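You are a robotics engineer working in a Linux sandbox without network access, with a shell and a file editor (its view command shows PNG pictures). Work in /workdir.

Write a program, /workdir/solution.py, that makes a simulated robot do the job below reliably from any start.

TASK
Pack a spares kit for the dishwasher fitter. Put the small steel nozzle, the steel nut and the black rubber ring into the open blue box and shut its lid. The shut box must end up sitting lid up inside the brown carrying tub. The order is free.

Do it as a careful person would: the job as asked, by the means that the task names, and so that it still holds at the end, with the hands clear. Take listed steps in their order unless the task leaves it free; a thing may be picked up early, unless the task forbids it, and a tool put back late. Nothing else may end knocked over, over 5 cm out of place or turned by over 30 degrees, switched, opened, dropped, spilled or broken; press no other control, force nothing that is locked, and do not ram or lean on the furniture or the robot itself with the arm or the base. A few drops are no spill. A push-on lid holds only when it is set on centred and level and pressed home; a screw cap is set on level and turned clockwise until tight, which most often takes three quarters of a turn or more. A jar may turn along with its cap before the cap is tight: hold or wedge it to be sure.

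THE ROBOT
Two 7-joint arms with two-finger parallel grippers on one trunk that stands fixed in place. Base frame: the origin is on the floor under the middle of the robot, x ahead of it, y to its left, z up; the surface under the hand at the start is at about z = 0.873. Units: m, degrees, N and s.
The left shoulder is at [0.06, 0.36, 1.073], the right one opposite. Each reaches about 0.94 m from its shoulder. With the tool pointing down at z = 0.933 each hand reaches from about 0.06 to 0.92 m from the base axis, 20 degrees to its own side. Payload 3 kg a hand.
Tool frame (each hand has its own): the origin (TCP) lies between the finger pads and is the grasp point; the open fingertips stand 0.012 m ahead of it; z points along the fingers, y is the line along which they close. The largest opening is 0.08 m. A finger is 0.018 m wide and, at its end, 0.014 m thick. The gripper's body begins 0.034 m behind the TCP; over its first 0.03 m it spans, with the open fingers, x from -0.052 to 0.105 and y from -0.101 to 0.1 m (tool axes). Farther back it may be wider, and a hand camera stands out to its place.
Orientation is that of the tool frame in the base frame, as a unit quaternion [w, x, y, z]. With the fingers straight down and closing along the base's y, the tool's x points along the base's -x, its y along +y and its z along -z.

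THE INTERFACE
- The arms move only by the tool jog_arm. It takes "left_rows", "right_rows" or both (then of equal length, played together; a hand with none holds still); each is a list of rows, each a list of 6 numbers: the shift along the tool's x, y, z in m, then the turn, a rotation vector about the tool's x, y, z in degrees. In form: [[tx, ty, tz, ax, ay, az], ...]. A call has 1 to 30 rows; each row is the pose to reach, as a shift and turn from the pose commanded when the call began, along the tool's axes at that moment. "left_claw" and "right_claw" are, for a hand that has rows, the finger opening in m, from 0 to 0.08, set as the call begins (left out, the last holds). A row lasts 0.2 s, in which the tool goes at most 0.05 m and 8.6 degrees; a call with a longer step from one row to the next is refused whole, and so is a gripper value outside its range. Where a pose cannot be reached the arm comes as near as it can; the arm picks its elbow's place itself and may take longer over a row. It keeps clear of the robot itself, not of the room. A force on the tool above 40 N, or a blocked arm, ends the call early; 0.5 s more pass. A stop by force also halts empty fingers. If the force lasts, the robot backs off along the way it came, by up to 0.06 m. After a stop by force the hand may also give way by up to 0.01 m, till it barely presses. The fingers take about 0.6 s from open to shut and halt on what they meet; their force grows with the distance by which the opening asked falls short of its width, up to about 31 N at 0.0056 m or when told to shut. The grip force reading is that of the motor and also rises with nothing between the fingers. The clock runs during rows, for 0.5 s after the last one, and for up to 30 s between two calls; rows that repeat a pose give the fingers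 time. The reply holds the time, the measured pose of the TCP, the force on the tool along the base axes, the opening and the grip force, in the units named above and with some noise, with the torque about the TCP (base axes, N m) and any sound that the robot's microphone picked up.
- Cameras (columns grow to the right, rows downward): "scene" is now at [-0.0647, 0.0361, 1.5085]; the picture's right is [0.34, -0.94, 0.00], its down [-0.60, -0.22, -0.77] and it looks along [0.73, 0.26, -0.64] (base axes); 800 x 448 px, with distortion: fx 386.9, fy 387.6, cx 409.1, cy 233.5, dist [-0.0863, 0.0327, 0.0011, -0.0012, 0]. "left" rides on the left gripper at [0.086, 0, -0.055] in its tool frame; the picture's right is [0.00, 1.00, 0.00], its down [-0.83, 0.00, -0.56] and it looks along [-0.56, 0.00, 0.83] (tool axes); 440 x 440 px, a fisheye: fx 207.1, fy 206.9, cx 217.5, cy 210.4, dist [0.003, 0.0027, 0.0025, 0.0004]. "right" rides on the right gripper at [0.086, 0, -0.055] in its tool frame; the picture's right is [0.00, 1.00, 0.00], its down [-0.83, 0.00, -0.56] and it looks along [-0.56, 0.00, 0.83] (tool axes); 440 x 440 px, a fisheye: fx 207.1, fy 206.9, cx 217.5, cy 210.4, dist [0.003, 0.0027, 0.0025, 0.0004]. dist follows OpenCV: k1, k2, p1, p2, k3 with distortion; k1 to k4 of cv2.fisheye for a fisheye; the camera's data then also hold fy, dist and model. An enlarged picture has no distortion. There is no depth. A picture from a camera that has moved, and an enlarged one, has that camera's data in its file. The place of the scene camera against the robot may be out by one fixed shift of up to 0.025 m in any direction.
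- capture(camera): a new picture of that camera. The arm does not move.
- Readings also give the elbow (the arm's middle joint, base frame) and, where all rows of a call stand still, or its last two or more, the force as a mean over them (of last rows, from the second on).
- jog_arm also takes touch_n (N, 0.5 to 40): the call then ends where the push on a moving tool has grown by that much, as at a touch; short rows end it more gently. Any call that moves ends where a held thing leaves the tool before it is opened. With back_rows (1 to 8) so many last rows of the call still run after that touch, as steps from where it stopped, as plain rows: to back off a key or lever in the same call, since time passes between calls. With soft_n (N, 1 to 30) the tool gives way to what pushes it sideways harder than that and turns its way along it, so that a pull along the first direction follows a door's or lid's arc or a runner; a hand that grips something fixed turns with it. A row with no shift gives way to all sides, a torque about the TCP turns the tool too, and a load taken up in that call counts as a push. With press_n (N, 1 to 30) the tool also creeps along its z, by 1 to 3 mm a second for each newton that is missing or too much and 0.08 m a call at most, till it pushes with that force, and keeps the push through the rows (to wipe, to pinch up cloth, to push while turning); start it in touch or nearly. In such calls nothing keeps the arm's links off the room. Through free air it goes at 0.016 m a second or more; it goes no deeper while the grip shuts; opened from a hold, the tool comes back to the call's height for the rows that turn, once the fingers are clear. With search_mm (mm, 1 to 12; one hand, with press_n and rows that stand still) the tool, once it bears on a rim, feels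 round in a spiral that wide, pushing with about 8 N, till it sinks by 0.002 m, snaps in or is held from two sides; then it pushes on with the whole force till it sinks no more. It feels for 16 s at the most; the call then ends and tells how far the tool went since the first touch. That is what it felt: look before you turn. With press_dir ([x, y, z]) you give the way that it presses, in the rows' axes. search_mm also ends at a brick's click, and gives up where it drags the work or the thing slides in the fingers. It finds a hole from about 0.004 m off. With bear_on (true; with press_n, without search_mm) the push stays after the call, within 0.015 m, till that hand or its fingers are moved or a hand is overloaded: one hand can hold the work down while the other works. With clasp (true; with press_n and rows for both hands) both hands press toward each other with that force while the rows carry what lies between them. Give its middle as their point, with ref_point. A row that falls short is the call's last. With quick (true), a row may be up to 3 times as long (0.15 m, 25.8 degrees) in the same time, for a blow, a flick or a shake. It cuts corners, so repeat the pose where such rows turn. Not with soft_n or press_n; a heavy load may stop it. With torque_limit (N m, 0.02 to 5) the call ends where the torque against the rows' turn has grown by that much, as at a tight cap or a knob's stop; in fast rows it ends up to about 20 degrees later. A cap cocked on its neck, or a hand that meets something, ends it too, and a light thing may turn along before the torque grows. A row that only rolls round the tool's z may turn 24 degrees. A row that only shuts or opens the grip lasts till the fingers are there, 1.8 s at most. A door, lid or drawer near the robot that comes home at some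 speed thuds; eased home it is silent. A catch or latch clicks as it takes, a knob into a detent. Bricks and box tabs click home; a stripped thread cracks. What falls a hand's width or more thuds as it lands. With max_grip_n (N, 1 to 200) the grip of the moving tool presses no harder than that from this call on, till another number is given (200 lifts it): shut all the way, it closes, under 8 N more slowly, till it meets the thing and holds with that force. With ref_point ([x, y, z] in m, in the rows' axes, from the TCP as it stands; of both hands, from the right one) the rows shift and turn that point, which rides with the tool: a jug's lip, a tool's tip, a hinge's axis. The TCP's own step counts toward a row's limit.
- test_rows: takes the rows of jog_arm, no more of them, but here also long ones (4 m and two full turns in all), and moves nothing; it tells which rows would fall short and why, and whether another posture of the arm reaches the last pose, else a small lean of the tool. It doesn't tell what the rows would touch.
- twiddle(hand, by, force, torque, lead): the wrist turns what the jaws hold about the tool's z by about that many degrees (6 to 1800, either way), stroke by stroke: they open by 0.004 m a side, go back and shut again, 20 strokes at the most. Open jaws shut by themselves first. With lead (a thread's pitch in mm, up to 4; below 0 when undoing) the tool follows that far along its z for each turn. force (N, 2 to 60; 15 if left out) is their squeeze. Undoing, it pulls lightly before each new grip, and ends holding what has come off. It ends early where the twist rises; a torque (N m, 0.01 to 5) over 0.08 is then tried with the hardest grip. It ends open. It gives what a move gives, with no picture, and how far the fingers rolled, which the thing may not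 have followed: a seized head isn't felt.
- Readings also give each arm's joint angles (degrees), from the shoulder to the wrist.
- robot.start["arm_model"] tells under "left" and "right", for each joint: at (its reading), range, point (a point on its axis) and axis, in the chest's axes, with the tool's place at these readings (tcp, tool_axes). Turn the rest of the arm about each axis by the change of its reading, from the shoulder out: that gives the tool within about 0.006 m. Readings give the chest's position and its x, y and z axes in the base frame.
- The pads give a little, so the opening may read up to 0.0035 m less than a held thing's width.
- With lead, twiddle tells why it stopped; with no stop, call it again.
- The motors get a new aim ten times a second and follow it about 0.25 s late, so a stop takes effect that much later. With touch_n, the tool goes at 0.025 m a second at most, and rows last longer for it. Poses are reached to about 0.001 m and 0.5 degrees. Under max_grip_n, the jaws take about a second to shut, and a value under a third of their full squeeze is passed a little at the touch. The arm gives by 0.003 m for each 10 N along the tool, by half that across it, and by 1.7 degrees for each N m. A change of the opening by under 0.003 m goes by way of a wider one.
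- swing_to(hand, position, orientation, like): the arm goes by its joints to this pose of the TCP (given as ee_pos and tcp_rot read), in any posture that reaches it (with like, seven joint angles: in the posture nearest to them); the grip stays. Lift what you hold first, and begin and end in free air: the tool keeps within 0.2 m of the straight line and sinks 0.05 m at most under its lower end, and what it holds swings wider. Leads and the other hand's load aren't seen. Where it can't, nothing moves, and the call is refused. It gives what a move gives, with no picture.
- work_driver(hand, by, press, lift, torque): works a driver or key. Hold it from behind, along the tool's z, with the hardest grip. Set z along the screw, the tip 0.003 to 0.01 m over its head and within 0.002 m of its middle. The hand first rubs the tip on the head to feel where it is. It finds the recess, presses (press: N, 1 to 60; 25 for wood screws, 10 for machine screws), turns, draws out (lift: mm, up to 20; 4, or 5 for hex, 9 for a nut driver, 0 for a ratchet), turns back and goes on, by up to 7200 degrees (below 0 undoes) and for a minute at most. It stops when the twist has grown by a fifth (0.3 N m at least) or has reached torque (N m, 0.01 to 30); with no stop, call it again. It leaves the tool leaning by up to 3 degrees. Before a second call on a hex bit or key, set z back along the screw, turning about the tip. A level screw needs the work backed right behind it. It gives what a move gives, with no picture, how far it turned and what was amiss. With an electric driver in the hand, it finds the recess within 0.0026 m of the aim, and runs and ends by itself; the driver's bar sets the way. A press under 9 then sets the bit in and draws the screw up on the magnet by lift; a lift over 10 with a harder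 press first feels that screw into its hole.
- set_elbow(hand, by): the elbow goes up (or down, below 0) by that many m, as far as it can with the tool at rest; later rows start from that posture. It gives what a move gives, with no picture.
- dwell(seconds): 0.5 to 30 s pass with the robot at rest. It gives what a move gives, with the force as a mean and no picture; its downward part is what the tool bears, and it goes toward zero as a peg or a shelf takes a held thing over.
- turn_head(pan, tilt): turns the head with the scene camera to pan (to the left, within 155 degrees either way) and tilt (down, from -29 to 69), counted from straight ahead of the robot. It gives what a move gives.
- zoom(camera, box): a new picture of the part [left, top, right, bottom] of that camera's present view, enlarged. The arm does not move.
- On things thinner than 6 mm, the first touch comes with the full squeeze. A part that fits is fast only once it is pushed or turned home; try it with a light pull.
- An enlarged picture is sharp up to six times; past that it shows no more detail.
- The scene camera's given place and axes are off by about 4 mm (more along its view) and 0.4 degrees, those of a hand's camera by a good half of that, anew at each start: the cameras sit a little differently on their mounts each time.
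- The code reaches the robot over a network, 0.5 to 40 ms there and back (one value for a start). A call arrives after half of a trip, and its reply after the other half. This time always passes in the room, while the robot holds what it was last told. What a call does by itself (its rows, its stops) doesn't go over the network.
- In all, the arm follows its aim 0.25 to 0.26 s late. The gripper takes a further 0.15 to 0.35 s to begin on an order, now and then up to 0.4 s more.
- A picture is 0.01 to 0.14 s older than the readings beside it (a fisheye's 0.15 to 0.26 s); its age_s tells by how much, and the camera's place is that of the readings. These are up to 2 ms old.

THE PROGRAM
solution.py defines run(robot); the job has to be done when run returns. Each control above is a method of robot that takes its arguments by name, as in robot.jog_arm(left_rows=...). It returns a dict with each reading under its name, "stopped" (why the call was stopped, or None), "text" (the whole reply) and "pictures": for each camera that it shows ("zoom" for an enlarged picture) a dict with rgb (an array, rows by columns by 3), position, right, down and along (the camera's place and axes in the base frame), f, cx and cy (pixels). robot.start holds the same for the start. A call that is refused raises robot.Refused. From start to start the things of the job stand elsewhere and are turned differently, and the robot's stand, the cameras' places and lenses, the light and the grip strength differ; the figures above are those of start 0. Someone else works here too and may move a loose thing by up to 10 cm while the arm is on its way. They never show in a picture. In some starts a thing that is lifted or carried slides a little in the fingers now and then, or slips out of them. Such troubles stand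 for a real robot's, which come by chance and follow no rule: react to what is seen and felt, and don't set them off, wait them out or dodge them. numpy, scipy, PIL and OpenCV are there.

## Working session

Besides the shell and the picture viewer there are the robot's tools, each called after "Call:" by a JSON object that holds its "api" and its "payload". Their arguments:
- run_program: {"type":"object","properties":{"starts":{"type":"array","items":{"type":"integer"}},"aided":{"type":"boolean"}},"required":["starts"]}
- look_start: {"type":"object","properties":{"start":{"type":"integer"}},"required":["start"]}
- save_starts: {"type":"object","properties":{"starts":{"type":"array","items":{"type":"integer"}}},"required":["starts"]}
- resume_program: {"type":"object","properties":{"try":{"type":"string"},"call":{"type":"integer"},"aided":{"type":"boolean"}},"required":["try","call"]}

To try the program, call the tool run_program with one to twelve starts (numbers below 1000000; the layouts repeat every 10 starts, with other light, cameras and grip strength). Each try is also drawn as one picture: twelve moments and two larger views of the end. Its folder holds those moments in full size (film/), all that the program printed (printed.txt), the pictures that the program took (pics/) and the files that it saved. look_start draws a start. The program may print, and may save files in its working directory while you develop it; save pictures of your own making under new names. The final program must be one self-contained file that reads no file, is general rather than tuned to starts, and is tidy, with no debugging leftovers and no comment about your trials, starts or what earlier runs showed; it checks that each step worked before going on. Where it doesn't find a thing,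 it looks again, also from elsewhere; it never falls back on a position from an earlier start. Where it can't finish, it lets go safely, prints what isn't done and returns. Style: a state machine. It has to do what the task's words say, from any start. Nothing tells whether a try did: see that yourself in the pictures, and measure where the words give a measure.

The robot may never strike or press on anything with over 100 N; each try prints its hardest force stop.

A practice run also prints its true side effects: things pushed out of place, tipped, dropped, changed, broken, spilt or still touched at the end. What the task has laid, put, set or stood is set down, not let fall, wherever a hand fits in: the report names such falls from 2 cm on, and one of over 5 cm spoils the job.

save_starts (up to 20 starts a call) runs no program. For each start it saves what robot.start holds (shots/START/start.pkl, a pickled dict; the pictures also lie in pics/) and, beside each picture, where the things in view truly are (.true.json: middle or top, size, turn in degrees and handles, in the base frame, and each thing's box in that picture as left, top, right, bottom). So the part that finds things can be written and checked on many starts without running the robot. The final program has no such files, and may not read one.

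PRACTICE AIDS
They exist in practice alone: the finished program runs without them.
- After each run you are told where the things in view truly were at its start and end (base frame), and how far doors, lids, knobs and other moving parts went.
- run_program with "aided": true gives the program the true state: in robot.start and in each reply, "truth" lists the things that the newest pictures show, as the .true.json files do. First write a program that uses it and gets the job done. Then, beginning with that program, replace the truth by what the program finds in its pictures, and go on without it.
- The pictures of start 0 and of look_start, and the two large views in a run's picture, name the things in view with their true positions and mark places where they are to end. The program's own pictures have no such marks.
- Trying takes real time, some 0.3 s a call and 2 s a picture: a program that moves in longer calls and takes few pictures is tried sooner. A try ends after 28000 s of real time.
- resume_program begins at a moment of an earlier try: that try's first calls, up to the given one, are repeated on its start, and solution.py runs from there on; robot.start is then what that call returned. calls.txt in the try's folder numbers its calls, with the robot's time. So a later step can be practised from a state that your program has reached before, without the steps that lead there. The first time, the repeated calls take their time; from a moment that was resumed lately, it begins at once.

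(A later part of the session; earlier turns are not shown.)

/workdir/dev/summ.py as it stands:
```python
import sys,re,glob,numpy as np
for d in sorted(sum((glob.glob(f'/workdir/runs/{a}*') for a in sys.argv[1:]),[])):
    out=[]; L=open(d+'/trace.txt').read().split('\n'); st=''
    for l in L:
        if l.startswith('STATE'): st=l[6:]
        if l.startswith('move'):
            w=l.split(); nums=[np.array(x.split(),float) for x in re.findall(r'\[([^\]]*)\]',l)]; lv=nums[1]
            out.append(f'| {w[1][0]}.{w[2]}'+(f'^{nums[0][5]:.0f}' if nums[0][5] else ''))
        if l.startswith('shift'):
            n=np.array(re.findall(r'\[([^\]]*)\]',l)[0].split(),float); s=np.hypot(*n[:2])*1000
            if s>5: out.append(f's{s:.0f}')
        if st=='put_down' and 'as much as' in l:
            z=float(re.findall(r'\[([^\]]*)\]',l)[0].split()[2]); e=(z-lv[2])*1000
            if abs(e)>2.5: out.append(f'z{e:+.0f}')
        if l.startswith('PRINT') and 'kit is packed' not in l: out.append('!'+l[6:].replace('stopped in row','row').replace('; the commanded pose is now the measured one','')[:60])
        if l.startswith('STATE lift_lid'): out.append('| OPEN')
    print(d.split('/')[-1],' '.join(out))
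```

```bash
cd /workdir; python dev/summ.py 049; for r in 049_start90 049_start95 035_start23; do echo == $r; grep -B14 -A3 "PRINT grip: stopped in row.*40 N" runs/$r/trace.txt | cut -c1-170; done; echo == 94; grep -B14 -A10 "PRINT put_down" runs/049_start94/trace.txt | cut -c1-170; echo == 89;  grep -B18 "PRINT inspect" runs/049_start89/trace.txt | cut -c1-200
```

```text
049_start86 | r.ring^-12 | r.nut^12 z+3 | r.nozzle^-12 | r.box
049_start87 | r.ring | r.nut z+5 | r.nozzle | l.box^-12
049_start88 | r.ring^12 | r.nut^12 | r.nozzle^-12 | r.box^-12 s6
049_start89 | r.ring | r.nut | r.nozzle^-24 z+3 | l.box s7 z+4 !inspect: the box or its lid is not where it should be | OPEN
049_start90 | l.box | l.ring | r.nut !grip: row 9 (right hand): the force on the tool passed its l | l.nut | l.nozzle | l.box
049_start91 | r.ring^-12 !grip: row 4 (right hand): the held thing left the tool | r.ring^-12 | r.nut^12 | r.nozzle^-12 | r.box | l.box
049_start92 | r.ring | r.nut | l.nozzle | l.box
049_start93 | r.ring^-12 | r.nut^-12 | r.nozzle^12 | r.box
049_start94 | r.box z+24 z+24 !put_down: the thing didn't come to stand at the height of it | r.ring | r.nut | r.nozzle^-12 | r.box
049_start95 | r.ring^12 | r.nut^12 | r.nozzle !grip: row 10 (right hand): the force on the tool passed its  | r.nozzle | r.box^-12 s5
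049_start96 | r.ring^-12 !carry: row 14 (right hand): the held thing left the tool | r.ring | r.nut^12 | r.nozzle^-12 | r.box
049_start97 | r.ring | r.nut | r.nozzle | l.box^-12
== 049_start90
move right nut [0.415 -0.214 0.886 0.000 0.000 0.000] [0.675 -0.092 0.890 9.8 0.000 0.000] True
   70 165.900 l [0.282 0.519 1.270 -0.344 -0.000 0.115] F [1.3, -0.2, -0.2] w 0.058 0.200  
   71 set_elbow 
   72 169.800 r [0.419 -0.211 1.095 -0.000 0.000 0.000] F [0.7, 0.1, -1.0] w 0.048 0.000  
   73 176.400 r [0.413 -0.216 0.950 0.000 0.000 0.000] F [0.0, -1.0, 0.1] w 0.048 0.000  
   74 177.100 r [0.415 -0.213 0.946 0.000 0.000 0.000] F [0.2, 0.4, -0.6] w 0.048 0.000  
   75 capture 
   76 zoom [132, 115, 300, 282]
near nut 0.694 [0.416 -0.212]
shift [0.001 0.002 0.000 0.000 0.000 0.000] [0.008]
STATE grip
   77 178.500 r [0.416 -0.213 0.948 -0.000 0.000 0.000] F [-0.5, -0.1, -0.9] w 0.048 0.000  
   78 181.600 r [0.416 -0.211 0.890 -0.000 0.000 0.000] F [0.7, -0.4, -0.1] w 0.048 0.000  
   79 183.900 r [0.416 -0.212 0.885 0.000 0.000 0.000] F [0.2, -0.1, 0.0] w 0.048 0.000 stopped in row 9 (right hand): the force on the tool passed its limit at 40 N (the
PRINT grip: stopped in row 9 (right hand): the force on the tool passed its limit at 40 N (the readings are from after the stop); the commanded pose is now the measured o
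STATE recover
   80 187.200 r [0.416 -0.212 0.946 0.000 0.000 0.000] F [-0.6, -0.9, 0.7] w 0.048 0.000  
   81 191.900 r [0.290 -0.521 1.271 0.000 0.000 0.000] F [-0.2, 0.0, -0.3] w 0.048 0.100  
== 049_start95
STATE choose
STATE reach
move right nozzle [0.527 -0.305 0.886 75.0 0.000 0.000] [0.790 -0.203 0.890 167.6 0.000 0.000] True
   71 154.400 r [0.526 -0.305 1.100 74.9 0.043 -0.321] F [0.5, 0.5, -0.7] w 0.042 0.100  
   72 160.900 r [0.526 -0.305 0.951 74.9 -0.021 0.161] F [-0.6, 0.6, 0.7] w 0.042 0.100  
   73 161.800 r [0.527 -0.305 0.947 75.5 -0.021 0.161] F [0.0, 0.2, -0.4] w 0.042 0.000  
   74 capture 
   75 zoom [122, 109, 291, 278]
near nozzle 0.645 [0.530 -0.305]
shift [0.003 0.000 0.000 0.000 0.000 0.000] [0.018]
STATE grip
   76 163.200 r [0.530 -0.305 0.947 74.9 0.203 -0.300] F [-0.2, 0.0, 1.3] w 0.042 0.100  
   77 166.400 r [0.530 -0.305 0.891 74.9 -0.021 0.161] F [0.4, -0.4, 0.4] w 0.042 0.200  
   78 168.700 r [0.530 -0.305 0.885 74.9 -0.021 0.161] F [-0.3, 0.0, 0.3] w 0.042 0.100 stopped in row 10 (right hand): the force on the tool passed its limit at 40 N (th
PRINT grip: stopped in row 10 (right hand): the force on the tool passed its limit at 40 N (the readings are from after the stop); the commanded pose is now the measured 
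STATE recover
   79 171.800 r [0.530 -0.304 0.946 74.9 -0.021 0.161] F [-0.1, -0.4, 0.3] w 0.042 0.100  
   80 176.900 r [0.290 -0.520 1.271 -0.229 0.115 0.000] F [0.7, 0.5, 0.1] w 0.042 0.000  
== 035_start23
STATE choose
STATE reach
move right nut [0.449 -0.109 0.888 -15.0 0.000 -12.0] [0.652 -0.157 0.892 134.1 0.000 -12.0] True
   49 101.800 r [0.436 -0.110 1.097 -14.8 -0.282 -12.1] F [-0.5, -0.2, -0.3] w 0.048 0.000  
   50 108.300 r [0.438 -0.106 0.947 -14.8 0.155 -11.9] F [0.1, -0.1, -0.3] w 0.048 0.100  
   51 109.000 r [0.437 -0.105 0.947 -15.3 -0.235 -12.1] F [-0.1, 0.8, -0.4] w 0.048 0.200  
   52 capture 
   53 zoom [117, 99, 290, 273]
near nut 0.479 [0.453 -0.109]
shift [0.003 0.000 0.000 0.000 0.000 0.000] [0.018]
STATE grip
   54 110.500 r [0.440 -0.106 0.947 -14.8 0.253 -11.8] F [-0.1, -0.1, -0.3] w 0.048 0.000  
   55 113.600 r [0.452 -0.109 0.892 -15.3 -0.347 -12.1] F [-0.3, -0.4, 0.5] w 0.048 0.100  
   56 116.100 r [0.453 -0.110 0.887 -15.1 0.122 -12.3] F [0.0, -0.5, 0.4] w 0.048 0.200 stopped in row 10 (right hand): the force on the tool passed its limit at 40 N (th
PRINT grip: stopped in row 10 (right hand): the force on the tool passed its limit at 40 N (the readings are from after the stop); the commanded pose is now the measured 
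STATE recover
   57 119.200 r [0.441 -0.107 0.945 -15.1 0.122 -12.3] F [-0.2, 0.9, 0.6] w 0.048 0.100  
   58 124.300 r [0.290 -0.519 1.271 -0.000 0.115 0.229] F [-0.2, 0.1, 0.2] w 0.048 0.100  
== 94
shift [0.004 0.002 0.000 1.428 0.000 0.000] [0.010]
STATE grip
   33 93.000 r [0.646 -0.234 0.962 89.6 8.5 0.433] F [-0.5, 0.5, -0.3] w 0.029 0.200  
   34 96.200 r [0.640 -0.234 0.908 89.7 8.5 -0.057] F [0.7, 0.0, 0.5] w 0.029 0.100  
   35 97.900 r [0.639 -0.234 0.903 89.7 8.5 -0.057] F [0.1, -0.2, 0.6] w 0.029 0.000  
   36 100.100 r [0.639 -0.234 0.903 89.7 8.1 0.023] F [-0.6, 0.4, 0.0] w 0.003 34.000  
   37 101.800 r [0.649 -0.234 0.961 89.3 8.9 0.051] F [-0.2, -0.1, -2.6] w 0.003 34.100  
STATE carry
   38 107.600 r [0.626 -0.197 0.964 -60.1 9.0 0.032] F [0.2, 0.0, -2.9] w 0.003 34.400  
STATE put_down
   39 108.700 r [0.626 -0.197 0.962 -60.1 8.5 -0.099] F [-0.3, 0.9, -4.0] w 0.003 34.400  
   40 111.400 r [0.632 -0.195 0.927 -59.7 8.4 0.070] F [0.2, 0.3, -0.4] w 0.000 26.400 stopped in row 11 (right hand): the force on the tool changed by as much as was ask
   41 112.900 r [0.632 -0.195 0.927 -59.7 8.4 0.170] F [0.5, 0.7, 0.4] w 0.000 26.100  
   42 115.200 r [0.633 -0.195 0.927 -60.1 9.0 0.032] F [0.0, -1.0, 4.1] w 0.000 26.400 stopped in row 9 (right hand): the force on the tool changed by as much as was aske
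PRINT put_down: the thing didn't come to stand at the height of its place
STATE recover
   43 116.700 r [0.633 -0.194 0.926 -60.2 8.5 -0.250] F [0.4, 0.1, 5.2] w 0.000 26.400  
   44 dwell 
   45 122.400 r [0.625 -0.198 0.984 -60.1 8.3 -0.215] F [-0.5, 0.1, 0.0] w 0.000 26.500  
   46 127.600 r [0.291 -0.522 1.270 0.114 0.115 0.229] F [-0.9, 0.5, 0.3] w 0.000 26.300  
   47 129.500 r [0.291 -0.522 1.270 0.114 0.115 0.229] F [0.2, -0.7, 0.3] w 0.030 0.100  
STATE survey
   48 132.100 l [0.561 0.357 1.239 0.000 0.000 0.000] F [0.9, 1.2, -0.5] w 0.080 0.000  
   49 capture 
   50 134.500 l [0.600 0.081 1.242 0.000 0.000 0.000] F [0.9, 0.7, 0.1] w 0.080 0.100  
== 89
   101 216.400 l [0.633 -0.179 0.903 34.0 -8.2 0.337] F [0.4, 0.1, -0.5] w 0.003 40.700  
   102 218.100 l [0.629 -0.172 0.961 34.4 -8.5 -0.368] F [0.0, 0.4, -3.1] w 0.003 41.100  
STATE carry
   103 224.700 l [0.537 0.367 1.060 0.800 -8.9 -0.052] F [0.0, 0.6, -2.7] w 0.003 40.900  
   104 225.400 l [0.537 0.367 1.063 0.792 -8.5 -0.171] F [-0.3, 0.3, -2.0] w 0.003 41.000  
   105 230.100 l [0.537 0.370 0.968 0.792 -8.5 -0.171] F [0.0, -0.2, -2.1] w 0.003 40.800  
STATE put_down
   106 231.200 l [0.537 0.366 0.968 0.827 -8.6 0.292] F [-0.3, 0.0, -2.1] w 0.003 41.500  
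   107 234.700 l [0.537 0.358 0.915 0.792 -8.6 -0.170] F [0.1, -1.3, -3.3] w 0.003 41.800  
   108 236.500 l [0.537 0.358 0.912 0.792 -8.4 -0.172] F [-0.2, 0.2, -3.1] w 0.003 41.100 stopped in row 6 (left hand): the force on the tool changed by as much as was asked; the commanded p 
   109 238.000 l [0.536 0.358 0.912 0.667 -8.6 -0.295] F [0.2, 0.2, -2.0] w 0.003 5.200  
   110 239.700 l [0.538 0.358 0.909 0.693 -8.5 0.051] F [-2.1, -1.6, 6.8] w 0.003 5.500  
   111 242.100 l [0.538 0.358 0.909 0.685 -8.3 -0.065] F [0.5, 0.8, -0.5] w 0.030 0.200  
   112 243.600 l [0.539 0.366 0.965 0.685 -8.3 -0.065] F [-0.1, -0.6, 0.1] w 0.030 0.000  
STATE inspect
   113 247.300 l [0.622 0.277 1.238 0.344 0.001 0.344] F [-0.1, -0.5, -0.4] w 0.030 0.100  {'heard': 'click'}
   114 capture 
box 0.631 [0.539 0.369 0.878 180.8] 105.000 0.326 [0.540 0.323 0.878 180.6] 85.000 0.279 [0.539 0.309 0.878 178.8] 75.000 0.285 [0.539 0.309 0.878 178.8] 65.000 0.027 [0.538 0.291 0.878 180.5] 0.000
PRINT inspect: the box or its lid is not where it should be
```

```bash
cd /workdir; ls; ls dev; wc -l dev/p*.py; cat dev/build.sh
```

```text
dev
pics
runs
shots
solution.py
start0
arms0.py
build.sh
crop.py
data.py
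dbg.py
e1.py
e2.py
e3.py
e4.py
e5.py
ed.py
f_a.py
f_b.py
f_c.py
lib0.py
logpics.py
mont.py
p1_model.py
p1_model_aided.py
p2_plan.py
p2_plan_aided.py
p3_see.py
p4_job.py
p4_job0.py
p4_job1.py
proj0.py
solution_v1_debug.py
summ.py
t_a.py
t_blob.py
t_blob2.py
t_blob3.py
t_d1.py
t_d2.py
t_d3.py
t_drop.py
t_f1.py
t_fall.py
t_l.py
t_l2.py
t_lid.py
t_lip.py
t_mc.py
t_mc2.py
t_model.py
t_plan.py
t_r50.py
t_r80.py
t_ring.py
t_room.py
t_see0.py
t_see1.py
t_see2.py
t_see3.py
t_see4.py
t_see5.py
t_see6.py
t_see7.py
t_see8.py
t_slide.py
t_st.py
t_tub2.py
t_tub3.py
t_tubcheck.py
tidy1.py
util.py
v1
v2a
v3a
v4a
v4b
v4c
x1.py
x10.py
x2.py
x3.py
x4.py
x5.py
x6.py
x7.py
x8.py
x9.py
x_common.py
x_ring.py
   319 dev/p1_model.py
   255 dev/p1_model_aided.py
   485 dev/p2_plan.py
   374 dev/p2_plan_aided.py
   295 dev/p3_see.py
   627 dev/p4_job.py
   145 dev/p4_job0.py
    89 dev/p4_job1.py
    13 dev/proj0.py
  2602 total
#!/bin/bash
cd /workdir/dev
python - "$@" <<'P'
import sys,re
s="\n\n".join(open(f).read().strip("\n")+"\n" for f in ("p1_model.py","p2_plan.py","p3_see.py","p4_job.py"))
if "final" in sys.argv:
    s=re.sub(r"^ *DEBUG\(.*\n","",s,flags=re.M)
else:
    s+=open("dbg.py").read()
    for f in sys.argv[1:]: s+="\n"+open(f).read()
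open("/workdir/solution.py","w").write(s)
compile(s,"solution.py","exec")
P
```

```bash
cd /workdir/dev; cat p4_job.py
```

```text
# ---------------------------------------------------------------------------------------------
# Moving the arms
# ---------------------------------------------------------------------------------------------

ROWS_PER_CALL = 30
FULL_GRIP, RIB_GRIP, LOOSE_GRIP, RING_GRIP = 200, 10, 6, 1  # N; a harder squeeze folds the ring


class Setback(Exception):
    """A step of the job didn't work."""


class Impasse(Setback):
    """No free way was found for the next step."""


class Slip(Setback):
    """The held thing seems to have left the fingers."""


class Arms:
    """The two arms and their cameras, driven by poses in the base frame."""

    def __init__(self, robot):
        self.robot = robot
        self.readings = dict(robot.start)
        self.clicked = False

    def call(self, control, **arguments):
        try:
            reply = getattr(self.robot, control)(**arguments)
        except self.robot.Refused as refusal:
            raise Setback(f"{control} was refused: {refusal}") from refusal
        self.readings.update(reply)
        self.clicked |= "click" in str(reply.get("heard"))
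        return reply

    def pose(self, hand):
        axes = Rotation.from_quat(np.roll(self.readings[hand + "_tcp_rot"], -1)).as_matrix()
        pose = np.r_[self.readings[hand + "_ee_pos"],
                     Rotation.from_matrix(axes @ FINGERS_DOWN).as_euler("ZXY", degrees=True)]
        wound = bearing(hand, pose) + SIDE[hand] * self.readings[hand + "_joint angles"][-1]
        pose[3] = wound + wrap(pose[3] - wound)
        return pose

    def opening(self, hand):
        return self.readings[hand + "_grip_width"]

    def play(self, hand, steps, opening=None, **options):
        """Moves through the poses, one a row. Tells whether a touch that was asked for ended it."""
        if opening is not None:
            options[hand + "_claw"] = float(opening)
        for first in range(0, len(steps), ROWS_PER_CALL):
            poses, now = np.array(steps[first:first + ROWS_PER_CALL]), self.pose(hand)
            axes = tool_axes(now)
            turns = Rotation.from_matrix(axes.T @ tool_axes(poses)).as_rotvec(degrees=True)
            rows = np.hstack([(poses[:, :3] - now[:3]) @ axes, turns]).tolist()
            stopped = self.call("jog_arm", **{hand + "_rows": rows}, **options)["stopped"]
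            if stopped and "as much as was asked" in stopped:
                return True
            if stopped:
                raise (Slip if "left the tool" in stopped else Setback)(stopped)
        return False

    def follow(self, hand, way, opening=None):
        """Moves along the way, more slowly where it is low, and with a pause at each corner."""
        way = [self.pose(hand), *way]
        steps = []
        for a, b in zip(way, way[1:]):
            if not np.allclose(a, b, atol=1e-4):
                steps += [*in_steps([a, b], 0.04 if min(a[2], b[2]) >= FREE_Z else 0.025, 7.0), b]
        self.play(hand, steps + [way[-1]], opening)
        if np.linalg.norm(self.pose(hand)[:3] - way[-1][:3]) > 0.015:
            raise Setback(f"the {hand} hand fell short of its goal")

    def feel(self, hand, goal, step=0.005, force=4.0):
        """Moves slowly toward the goal. Tells whether it touched something on the way."""
        return self.play(hand, [*in_steps([self.pose(hand), goal], step, 3.0), goal], touch_n=force)

    def ease_off(self, hand):
        """Lifts the fingertips off what they bear on, so that the jaws can move freely."""
        self.play(hand, [raised(self.pose(hand), 0.0015)])

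    def raise_elbow(self, hand):
        """Brings back the posture that the model assumes; the elbow drifts as the hand moves."""
        self.call("set_elbow", hand=hand, by=0.3)

    def set_jaws(self, hand, opening, force=FULL_GRIP):
        """Opens or shuts the jaws. Rubber that gives way between them is taken for a slip, so
        the order is then given again."""
        for _ in range(3):
            with suppress(Slip):
                self.play(hand, [self.pose(hand)] * 5, opening, max_grip_n=force)
                return

    def look(self, hand):
        picture = self.call("capture", camera=hand)["pictures"][hand]
        return View(picture, self.pose(hand), self.opening(hand))

    def look_closer(self, hand, view, middle, half):
        """An enlarged view of a level square that the hand's present view shows."""
        square = np.array(list(product((-1, 0, 1), (-1, 0, 1), [0])))
        pixels = view.pixels(middle + (half + PATCH_MARGIN) * square)
        low, high, side = pixels.min(axis=0), pixels.max(axis=0), min(view.shape)
        size = min((high - low).max(), side - 1)
        corner = np.clip((low + high - size) / 2, 0, side - size)
        box = [int(edge) for edge in (*corner, *(corner + size))]
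        picture = self.call("zoom", camera=hand, box=box)["pictures"]["zoom"]
        return View(picture, self.pose(hand), self.opening(hand), view.white)


# ---------------------------------------------------------------------------------------------
# The job
# ---------------------------------------------------------------------------------------------

MOST_SETBACKS, MOST_STEPS, MOST_VIEWPOINTS = 14, 200, 12
TILE_HALF = 0.09
OVERVIEWS = [  # the hand and its x and y; the second round only if the first isn't enough
    [("left", 0.56, 0.36), ("left", 0.6, 0.08), ("right", 0.48, -0.16), ("right", 0.6, -0.42)],
    [("right", 0.68, -0.2), ("right", 0.46, -0.52), ("left", 0.46, 0.15), ("left", 0.68, 0.3)]]
SCORE_FROM_AFAR, SCORE_FROM_NEAR = 0.45, 0.36
HELD_WIDTHS = {"box": (0.0015, 0.012), "ring": (0.006, 0.06), "nut": (0.006, 0.037),
               "nozzle": (0.006, 0.037)}


def shift_between(stance, other):
    """How far the ends of a box in one stance lie from those in the other."""
    ends = np.array([[BOX_RIM[0], 0, 0], [-BOX_RIM[0], 0, 0]])
    return np.linalg.norm(to_world(stance, ends) - to_world(other, ends), axis=1).max()


class Job:
    """The state machine. Each state is a method that returns the next state, or None at the end."""

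    def __init__(self, robot):
        self.arms = Arms(robot)
        self.scene = None
        self.hand = "left"  # the one in use; the other waits aside
        self.move = None
        self.holding = False
        self.set_down = set()  # the parts that were set down in the box, as against fallen into it
        self.unseen = set()  # those of them that the last look into the box didn't show
        self.misses = []  # places where a part was thought to be and wasn't
        self.lid_pushed = False  # as against fallen shut
        self.latched = False
        self.setbacks = 0
        self.aim = REST[self.hand]  # the pose that a hand was last sent to
        self.failures = ()

    def run(self):
        state = self.survey
        for _ in range(MOST_STEPS):
            try:
                DEBUG("STATE", state.__name__)
                state = state()
            except Setback as setback:
                print(f"{state.__name__}: {setback}")
                self.setbacks += 4 if isinstance(setback, Impasse) else 1
                if not isinstance(setback, Slip):
                    self.failures += (self.aim,)
                state = self.recover if self.setbacks <= MOST_SETBACKS else None
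            if state is None:
                break
        self.stand_clear()
        self.report()

    # The states

    def survey(self):
        """Finds the counter's edges, the tub, the box and the small things, all anew."""
        views = []
        for viewpoints in OVERVIEWS:
            for hand, x, y in viewpoints:
                self.go(hand, np.array([x, y, 1.24, 0, 0, 0]))
                views.append(self.arms.look(hand))
            tub = find_tub(views)
            found = None if tub is None else find_box(views, tub)
            if found:
                break
        else:
            self.scene = None
            return None
        scene = Scene(find_lip(views), tub, *found, failures=self.failures)
        earlier = self.scene or scene
        if scene.lid:
            self.lid_pushed = self.latched = False
        elif abs(wrap(scene.box[3] - earlier.box[3])) > 90:
            scene = scene.with_box_reversed()
        self.scene = scene
        self.search([scene.box[:3]] + [thing.place for thing in earlier.loose])
        return self.choose

    def choose(self):
        """Decides what is to be done next."""
        scene = self.scene
        placed = scene.in_tub(scene.box)
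        ready = placed and self.set_down == set(PARTS)
        if not scene.lid:
            if ready and (self.lid_pushed or not plan_lid_lift(scene)):
                return None if self.latched else self.press_lid
            cramped = not plan_lid_lift(scene) and plan_box_slide(scene)
            return self.slide_box if cramped else self.lift_lid
        if scene.lid < LID_OPEN and not ready and plan_lid_push(scene, shutting=False):
            return self.widen_lid
        for part in scene.parts:
            if scene.in_box(part.place):
                self.move = plan_packing(scene, part)
                if self.move:
                    return self.reach
                self.set_down.add(part.kind)
                self.scene = scene.with_packed(part)
                return self.choose
        if placed and not scene.parts:
            return self.push_lid if ready else None
        self.move = self.plan(plan_next_move, "move a part or the box")
        return self.reach

    def reach(self):
        """Brings the open hand over the thing and makes sure of where it is."""
        move, part = self.move, self.move.load.part
        DEBUG("move", move.hand, part.kind if part else "box", move.take, move.leave, part and part.upright)
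        empty = Load(part_opening(part) if part else WALL_OPENING)
        self.go(move.hand, backed_off(move.take, STANDOFF), empty)
        if part:
            seen = self.find_again(part)
            self.scene = self.scene.with_loose(seen)
            take = move.take + np.r_[seen.place - part.place, 0, 0, 0]
            self.move = replace(move, take=take, load=replace(move.load, part=seen))
            rest = self.scene.without(part.kind)
        else:
            take = self.realigned(move.take)
            self.move, rest = replace(move, take=take), self.scene
        DEBUG("shift", take - move.take, clearance(rest, move.hand, take[None], empty))
        if clearance(rest, move.hand, take[None], empty)[0] < -0.004:
            return self.choose
        return self.grip

    def grip(self):
        """Goes down by touch, shuts the jaws and lifts the thing."""
        hand, take, part = self.move.hand, self.move.take, self.move.load.part
        self.arms.follow(hand, [backed_off(take, STANDOFF)])
        if self.arms.feel(hand, backed_off(take, 0.004)):
            raise Setback("the fingers met something on their way down")
        if not part:
            self.arms.feel(hand, take, 0.001)
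        elif self.arms.feel(hand, raised(take, -0.005), 0.0007, 2.5) and part.kind != "ring":
            self.arms.ease_off(hand)
        self.squeeze()
        if not self.holds():
            self.misses.append(take[:3])
            self.release()
            raise Setback("what is between the jaws is not as wide as it should be")
        self.holding = True
        if part:
            self.set_down.discard(part.kind)
            self.scene = self.scene.without(part.kind)
        self.arms.follow(hand, [backed_off(take, STANDOFF)])
        return self.carry

    def carry(self):
        """Takes the thing to just over its new place; for a part, makes sure of the box there."""
        move = self.move
        if not self.holds():
            raise Setback("the thing didn't come up with the hand")
        self.go(move.hand, backed_off(move.leave, STANDOFF), move.load)
        if move.load.part:
            self.move = replace(move, leave=self.realigned(move.leave))
        if not self.holds():
            raise Setback("the thing was lost on the way")
        return self.put_down

    def put_down(self):
        """Lowers the thing until it stands, and lets go."""
        hand, leave, load = self.move.hand, self.move.leave, self.move.load
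        self.arms.follow(hand, [backed_off(leave, STANDOFF)])
        self.lower(leave)
        if not -0.006 < self.arms.pose(hand)[2] - leave[2] < 0.016:
            raise Setback("the thing didn't come to stand at the height of its place")
        if load.part:
            self.set_down.add(load.part.kind)
            self.scene = self.scene.with_packed(replace(load.part, place=leave[:3]))
        else:
            self.scene = replace(self.scene, box=stance_under(leave, load.box_grip))
        self.release()
        if not load.part and self.scene.lacks(set(PARTS) - self.set_down):
            return self.survey
        return self.inspect

    def inspect(self):
        """Looks from above whether the box, its lid, its load and the tub are as they should be."""
        scene = self.scene
        spots = list(product(np.linspace(-0.07, 0.07, 5), (-0.035, 0, 0.035), [0.015]))
        floor = to_world(scene.box, spots)
        viewpoint = plan_viewpoint(replace(scene, lid=LID_OPEN), floor, 1.0, self.hand)
        if not viewpoint:
            raise Setback("the box can't be looked into")
        self.go(*viewpoint[:2])
        view = self.arms.look(self.hand)
        self.check_box(view, 0.04, LID_ANGLES)
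        tub = find_tub([view], scene.tub) if scene.in_tub(scene.box) else None
        if tub is not None and shift_between(tub, scene.tub) > 0.03:
            raise Setback("the tub has been moved")
        if scene.lid and self.set_down:
            self.check_contents(view)
        return self.choose

    def push_lid(self):
        """Pushes the lid over from behind."""
        self.arms.clicked = False
        self.sweep(*self.plan(plan_lid_push, "get behind the lid"))
        self.scene, self.lid_pushed = replace(self.scene, lid=0.0), True
        return self.inspect

    def widen_lid(self):
        """Pushes back a lid that has tipped part of the way over."""
        self.sweep(*plan_lid_push(self.scene, shutting=False))
        self.scene = replace(self.scene, lid=LID_OPEN)
        return self.inspect

    def press_lid(self):
        """Presses the lid home over its catch; harder if no click was heard or it stands high."""
        hand, pose = self.plan(plan_lid_press, "press the lid")
        self.go(hand, backed_off(pose, STANDOFF), Load(0))
        for force in (8, 16, 24):
            self.arms.feel(hand, backed_off(pose, 0.008))
            touched = self.arms.feel(hand, raised(pose, -0.012), 0.001, force)
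            self.latched = touched and abs(self.arms.pose(hand)[2] - pose[2] + 0.0015) < 0.003
            DEBUG("press", force, touched, self.arms.pose(hand)[2] - pose[2], self.arms.clicked)
            self.arms.follow(hand, [backed_off(pose, 0.02)])
            if self.latched and self.arms.clicked:
                break
        self.arms.follow(hand, [backed_off(pose, STANDOFF)])
        if not self.latched:
            self.lid_pushed = False
            raise Setback("the lid is not all the way down")
        return self.inspect

    def lift_lid(self):
        """Opens a lid that has fallen shut before its time. The fingers feel for the lid's front,
        which also squares the box up to them."""
        hand, way = self.plan(plan_lid_lift, "open the lid")
        self.go(hand, backed_off(way[0], STANDOFF), Load(WIDEST_OPENING))
        way = self.realigned(way)
        if self.arms.feel(hand, way[0]):
            raise Setback("the fingers met something on their way to the lid's rib")
        self.arms.feel(hand, way[1] + 0.4 * (way[1] - way[0]), 0.002)
        shift = (self.arms.pose(hand) - way[1]) * [1, 1, 0, 0, 0, 0]
        self.scene = replace(self.scene, box=self.scene.box + shift[:4])
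        self.arms.set_jaws(hand, 0, RIB_GRIP)
        if abs(self.arms.opening(hand) - RIB_LENGTH) > 0.004:
            self.arms.set_jaws(hand, WIDEST_OPENING)
            self.arms.feel(hand, way[0])
            self.scene = self.scene.with_box_reversed()
            raise Setback("the lid's rib is not on this side of the box")
        try:
            self.arms.play(hand, in_steps(way[1:] + shift, 0.008, 3))
        finally:
            self.arms.set_jaws(hand, WIDEST_OPENING)
        self.arms.follow(hand, [backed_off(self.arms.pose(hand), STANDOFF)])
        self.scene = replace(self.scene, lid=LID_OPEN)
        return self.survey if self.scene.lacks(set(PARTS) - self.set_down) else self.inspect

    def slide_box(self):
        """Slides a box whose lid has fallen shut to where there is room to open it."""
        hand, way = plan_box_slide(self.scene)
        self.go(hand, backed_off(way[0], STANDOFF), Load(0))
        if not self.arms.feel(hand, raised(way[0], -0.012), 0.003):
            raise Setback("the fingers didn't meet the lid")
        self.arms.play(hand, in_steps(way - way[0] + self.arms.pose(hand), 0.006, 3), press_n=10)
        self.arms.follow(hand, [backed_off(self.arms.pose(hand), STANDOFF)])
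        self.scene = replace(self.scene, box=self.scene.box + (way[-1] - way[0])[:4])
        return self.inspect

    def recover(self):
        """After a setback: sets down what the hand still holds, draws back and starts over."""
        self.put_back()
        self.withdraw()
        return self.survey

    # Looking

    def search(self, likely):
        """Looks over the counter, the box and the tub until all the small things are found or
        nothing is left to see. It begins round the likely places."""
        bare = self.scene
        wanted = set(SIZES) if bare.lid else set(SIZES) - self.set_down
        spots = np.array(list(product(bare.lip_x + np.arange(0.02, LIP_TO_RAIL, 0.02),
                                      np.arange(-0.74, 0.7, 0.02), [COUNTER_Z + 0.015])))
        weights = sum(1 / (0.06 + np.sum((spots - place) ** 2, axis=1)) for place in likely)
        weights[bare.in_tub(spots)] /= 1 if bare.in_tub(bare.box) else 5
        sightings = []
        for _ in range(MOST_VIEWPOINTS):
            viewpoint = plan_viewpoint(bare, spots, weights, self.hand)
            if not viewpoint:
                return
            hand, pose, shown = viewpoint
            self.go(hand, pose)
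            view = self.arms.look(hand)
            seen = np.zeros(len(spots), bool)
            for middle, inside in plan_tiles(spots[shown], weights[shown], TILE_HALF):
                sightings += self.sight(view, np.r_[middle[:2], COUNTER_Z])
                self.scene = bare
                for thing in likeliest([each for each in sightings if each[1].kind in wanted]):
                    if thing.kind in self.set_down and bare.in_box(thing.place):
                        self.scene = self.scene.with_packed(thing)
                    else:
                        self.scene = self.scene.with_loose(thing)
                if not (self.scene.lacks(wanted) or any(map(self.is_doubtful, self.scene.parts))):
                    return
                seen[np.flatnonzero(shown)[inside]] = True
            spots, weights = spots[~seen], weights[~seen]

    def sight(self, view, middle):
        """What an enlarged part of the view shows, as pairs of score and thing. Each miss at a
        place halves the scores there, and the third rules it out."""
        closer = self.arms.look_closer(self.hand, view, middle, TILE_HALF)
        sightings = (sight_upright(closer, self.scene, middle, TILE_HALF, SCORE_FROM_AFAR)
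                     + sight_fallen(closer, self.scene, middle, TILE_HALF))
        DEBUG("tile", middle, *[x for s, t in sightings for x in (t.kind + "~" * (not t.upright), s, t.place[:2])])
        return [(score / 2 ** self.misses_at(thing), thing) for score, thing in sightings
                if self.misses_at(thing) < 3
                and 0 < thing.place[0] - self.scene.lip_x < LIP_TO_RAIL]

    def misses_at(self, thing):
        return sum(np.linalg.norm((thing.place - place)[:2]) < 0.012 for place in self.misses)

    def is_doubtful(self, part):
        """Whether it is worth looking on for something more like the part."""
        return self.misses_at(part) > 0 or not (part.upright or self.setbacks)

    def find_again(self, part):
        """The part as it is seen from just above it. From there the counter mirrors the white
        hand, which hides a fallen part; one that only shows from afar is taken as it showed."""
        if not part.upright:
            return part
        closer = self.arms.look_closer(self.hand, self.arms.look(self.hand), part.place, 0.02)
        sightings = sight_upright(closer, self.scene, part.place, 0.02, SCORE_FROM_NEAR)
        DEBUG("near", *[x for s, t in sightings for x in (t.kind, s, t.place[:2])])
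        for thing in likeliest(sightings):
            if thing.kind == part.kind:
                return thing
        if self.misses_at(part):
            return part
        self.misses.append(part.place)
        raise Setback(f"the {part.kind} is no longer where it was seen")

    def check_box(self, view, leeway, lids):
        """Makes sure that the box and its lid are about as they should be, and notes just where."""
        scene = self.scene
        found = find_box([view], scene.tub, scene.box, lids)
        if not found or shift_between(found[0], scene.box) > leeway or found[1] != scene.lid:
            raise Setback("the box or its lid is not where it should be")
        self.scene = replace(scene, box=found[0])

    def check_contents(self, view):
        """Makes sure that the parts that were set down are in the box, and notes just where."""
        sightings = self.sight(view, self.scene.box[:3] + BOX_FLOOR * UP)
        inside = [(score, thing) for score, thing in sightings
                  if thing.kind in self.set_down and self.scene.in_box(thing.place)]
        self.scene = replace(self.scene, packed=[])
        for thing in likeliest(inside):
            self.scene = self.scene.with_packed(thing)
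        unseen_before, self.unseen = self.unseen, self.scene.lacks(self.set_down)
        if self.unseen - unseen_before:
            raise Setback("a part that was set down is not to be seen in the box")

    def realigned(self, poses):
        """Poses that were planned against the box, corrected by a look at it from the hand."""
        local = pose_against(self.scene.box, poses)
        self.check_box(self.arms.look(self.hand), 0.02, [self.scene.lid])
        return pose_at(self.scene.box, local)

    # Handling

    def plan(self, planner, purpose):
        """What the planner finds, using up some of the safety margins only if it has to."""
        for slack in (0.0, 0.006):
            self.scene = replace(self.scene, slack=slack)
            found = planner(self.scene)
            if found:
                return found
        raise Impasse(f"no free way was found to {purpose}")

    def go(self, hand, goal, load=None):
        """Brings a hand to the goal on a free way, once the other one is out of the way."""
        other = OTHER[hand]
        if np.linalg.norm(self.arms.pose(other)[:3] - REST[other][:3]) > 0.03:
            self.travel(other, REST[other])
            self.arms.raise_elbow(other)
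        self.hand, self.aim = hand, goal
        self.travel(hand, goal, load)

    def travel(self, hand, goal, load=None):
        """Brings a hand to the goal. It comes down by touch, in case something has been moved."""
        start = self.arms.pose(hand)
        opening = None if self.holding or not load else load.opening
        load = load or Load(self.arms.opening(hand))
        way = route_with_leeway(self.scene, hand, start, goal, load)
        if way is None:
            legs = [route_with_leeway(self.scene, hand, *leg, load)
                    for leg in ((start, REST[hand]), (REST[hand], goal))]
            if self.holding or not all(legs):
                raise Setback(f"no free way was found for the {hand} hand")
            way = legs[0] + legs[1]
        descent = goal[2] < min(way[-2][2], FREE_Z)
        self.arms.follow(hand, way[1:-1] if descent else way[1:], opening)
        if descent and self.arms.feel(hand, goal):
            raise Setback("something is in the way down")

    def sweep(self, hand, way):
        """Brings the shut fingers to the start of a way round the hinge, and along it."""
        self.go(hand, backed_off(way[0], STANDOFF), Load(0))
        if self.arms.feel(hand, way[0]):
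            raise Setback("the fingers met something on their way to the lid")
        self.arms.play(hand, in_steps([self.arms.pose(hand), *way[1:]], 0.01, 3))
        self.arms.follow(hand, [backed_off(way[-1], STANDOFF)])

    def squeeze(self):
        self.arms.set_jaws(self.hand, 0, RING_GRIP if self.move.load.kind == "ring" else FULL_GRIP)

    def holds(self):
        """Whether what is between the jaws is about as wide as the thing that is being moved."""
        least, most = HELD_WIDTHS[self.move.load.kind]
        return least < self.arms.opening(self.hand) < most

    def lower(self, pose):
        """Lowers the held thing by touch to about the pose. The box may have twisted in the
        fingers, so it is settled in a loose grip; the ring is not pressed down, or it may fold
        round a finger."""
        hand, kind = self.hand, self.move.load.kind
        if not self.arms.feel(hand, backed_off(pose, 0.008), 0.004):
            self.arms.feel(hand, backed_off(pose, 0.001 if kind == "ring" else -0.008), 0.001)
        if kind == "box":
            self.arms.set_jaws(hand, 0, LOOSE_GRIP)
            self.arms.feel(hand, backed_off(pose, -0.002), 0.0015, 14)

    def release(self):
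        """Opens the jaws and draws the hand back."""
        load = self.move.load
        planned = load.opening + (0.006 if load.part else 0)
        opening = min(max(planned, self.arms.opening(self.hand) + 0.006), WIDEST_OPENING)
        if load.part:
            self.arms.ease_off(self.hand)
        self.arms.set_jaws(self.hand, opening)
        if self.arms.opening(self.hand) < opening - 0.004:
            self.arms.set_jaws(self.hand, opening)
        self.holding = False
        self.arms.follow(self.hand, [backed_off(self.arms.pose(self.hand), STANDOFF)])

    def put_back(self):
        """Sets a held thing down where it was taken, or failing that right under the hand."""
        if not self.still_holding():
            return
        place = self.move.take
        try:
            self.arms.feel(self.hand, backed_off(self.arms.pose(self.hand), STANDOFF / 2))
            self.travel(self.hand, backed_off(place, STANDOFF), self.move.load)
        except Setback:
            if not self.still_holding():
                return
            place = raised(self.arms.pose(self.hand), place[2] - self.arms.pose(self.hand)[2])
        self.lower(place)
        self.note_load_below()
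        self.release()

    def still_holding(self):
        """Squeezes again to tell whether the thing is still in the hand."""
        if self.holding:
            self.squeeze()
            self.arms.call("dwell", seconds=2)
            self.holding = self.arms.opening(self.hand) > HELD_WIDTHS[self.move.load.kind][0]
            if not self.holding:
                self.note_load_below()
        return self.holding

    def note_load_below(self):
        """Notes that the thing that the hand held is now somewhere under it."""
        pose, load = self.arms.pose(self.hand), self.move.load
        if load.part:
            place = np.r_[pose[:2], self.scene.level(pose[:3])]
            self.scene = self.scene.with_loose(replace(load.part, place=place))
        else:
            x, y, _, yaw = stance_under(pose, load.box_grip)
            self.scene = replace(self.scene, box=np.array([x, y, COUNTER_Z, yaw]))

    def withdraw(self):
        """Takes the empty hand up and aside, by touch if the model shows no free way."""
        hand, pose = self.hand, self.arms.pose(self.hand)
        if pose[2] < FREE_Z:
            self.arms.feel(hand, backed_off(pose, STANDOFF))
            try:
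                self.travel(hand, REST[hand])
            except Setback:
                pose = self.arms.pose(hand)
                self.arms.feel(hand, raised(pose, FREE_Z + 0.01 - pose[2]), force=10)
        self.arms.set_jaws(hand, WALL_OPENING)

    def stand_clear(self):
        for step in (self.put_back, self.withdraw, lambda: self.go(self.hand, REST[self.hand])):
            try:
                step()
            except Setback as setback:
                print(f"standing clear: {setback}")

    def report(self):
        if self.scene is None:
            print("Not done: the tub and the box, standing on its base, were not both found, so "
                  "the box is not known to be packed, shut or in the tub.")
            return
        inside = self.set_down - {part.kind for part in self.scene.parts}
        undone = [f"the {kind} is not in the box" for kind in PARTS if kind not in inside]
        if not self.scene.in_tub(self.scene.box):
            undone.append("the box is not in the tub")
        if not self.latched:
            undone.append("the lid is not pressed shut")
        for kind in self.unseen & inside:
            print(f"The {kind} was set down in the box, but couldn't be made out there afterwards.")
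        if undone:
            print(f"Not done: {'; '.join(undone)}.")
        else:
            print("The kit is packed, shut and in the tub.")


def run(robot):
    Job(robot).run()
```

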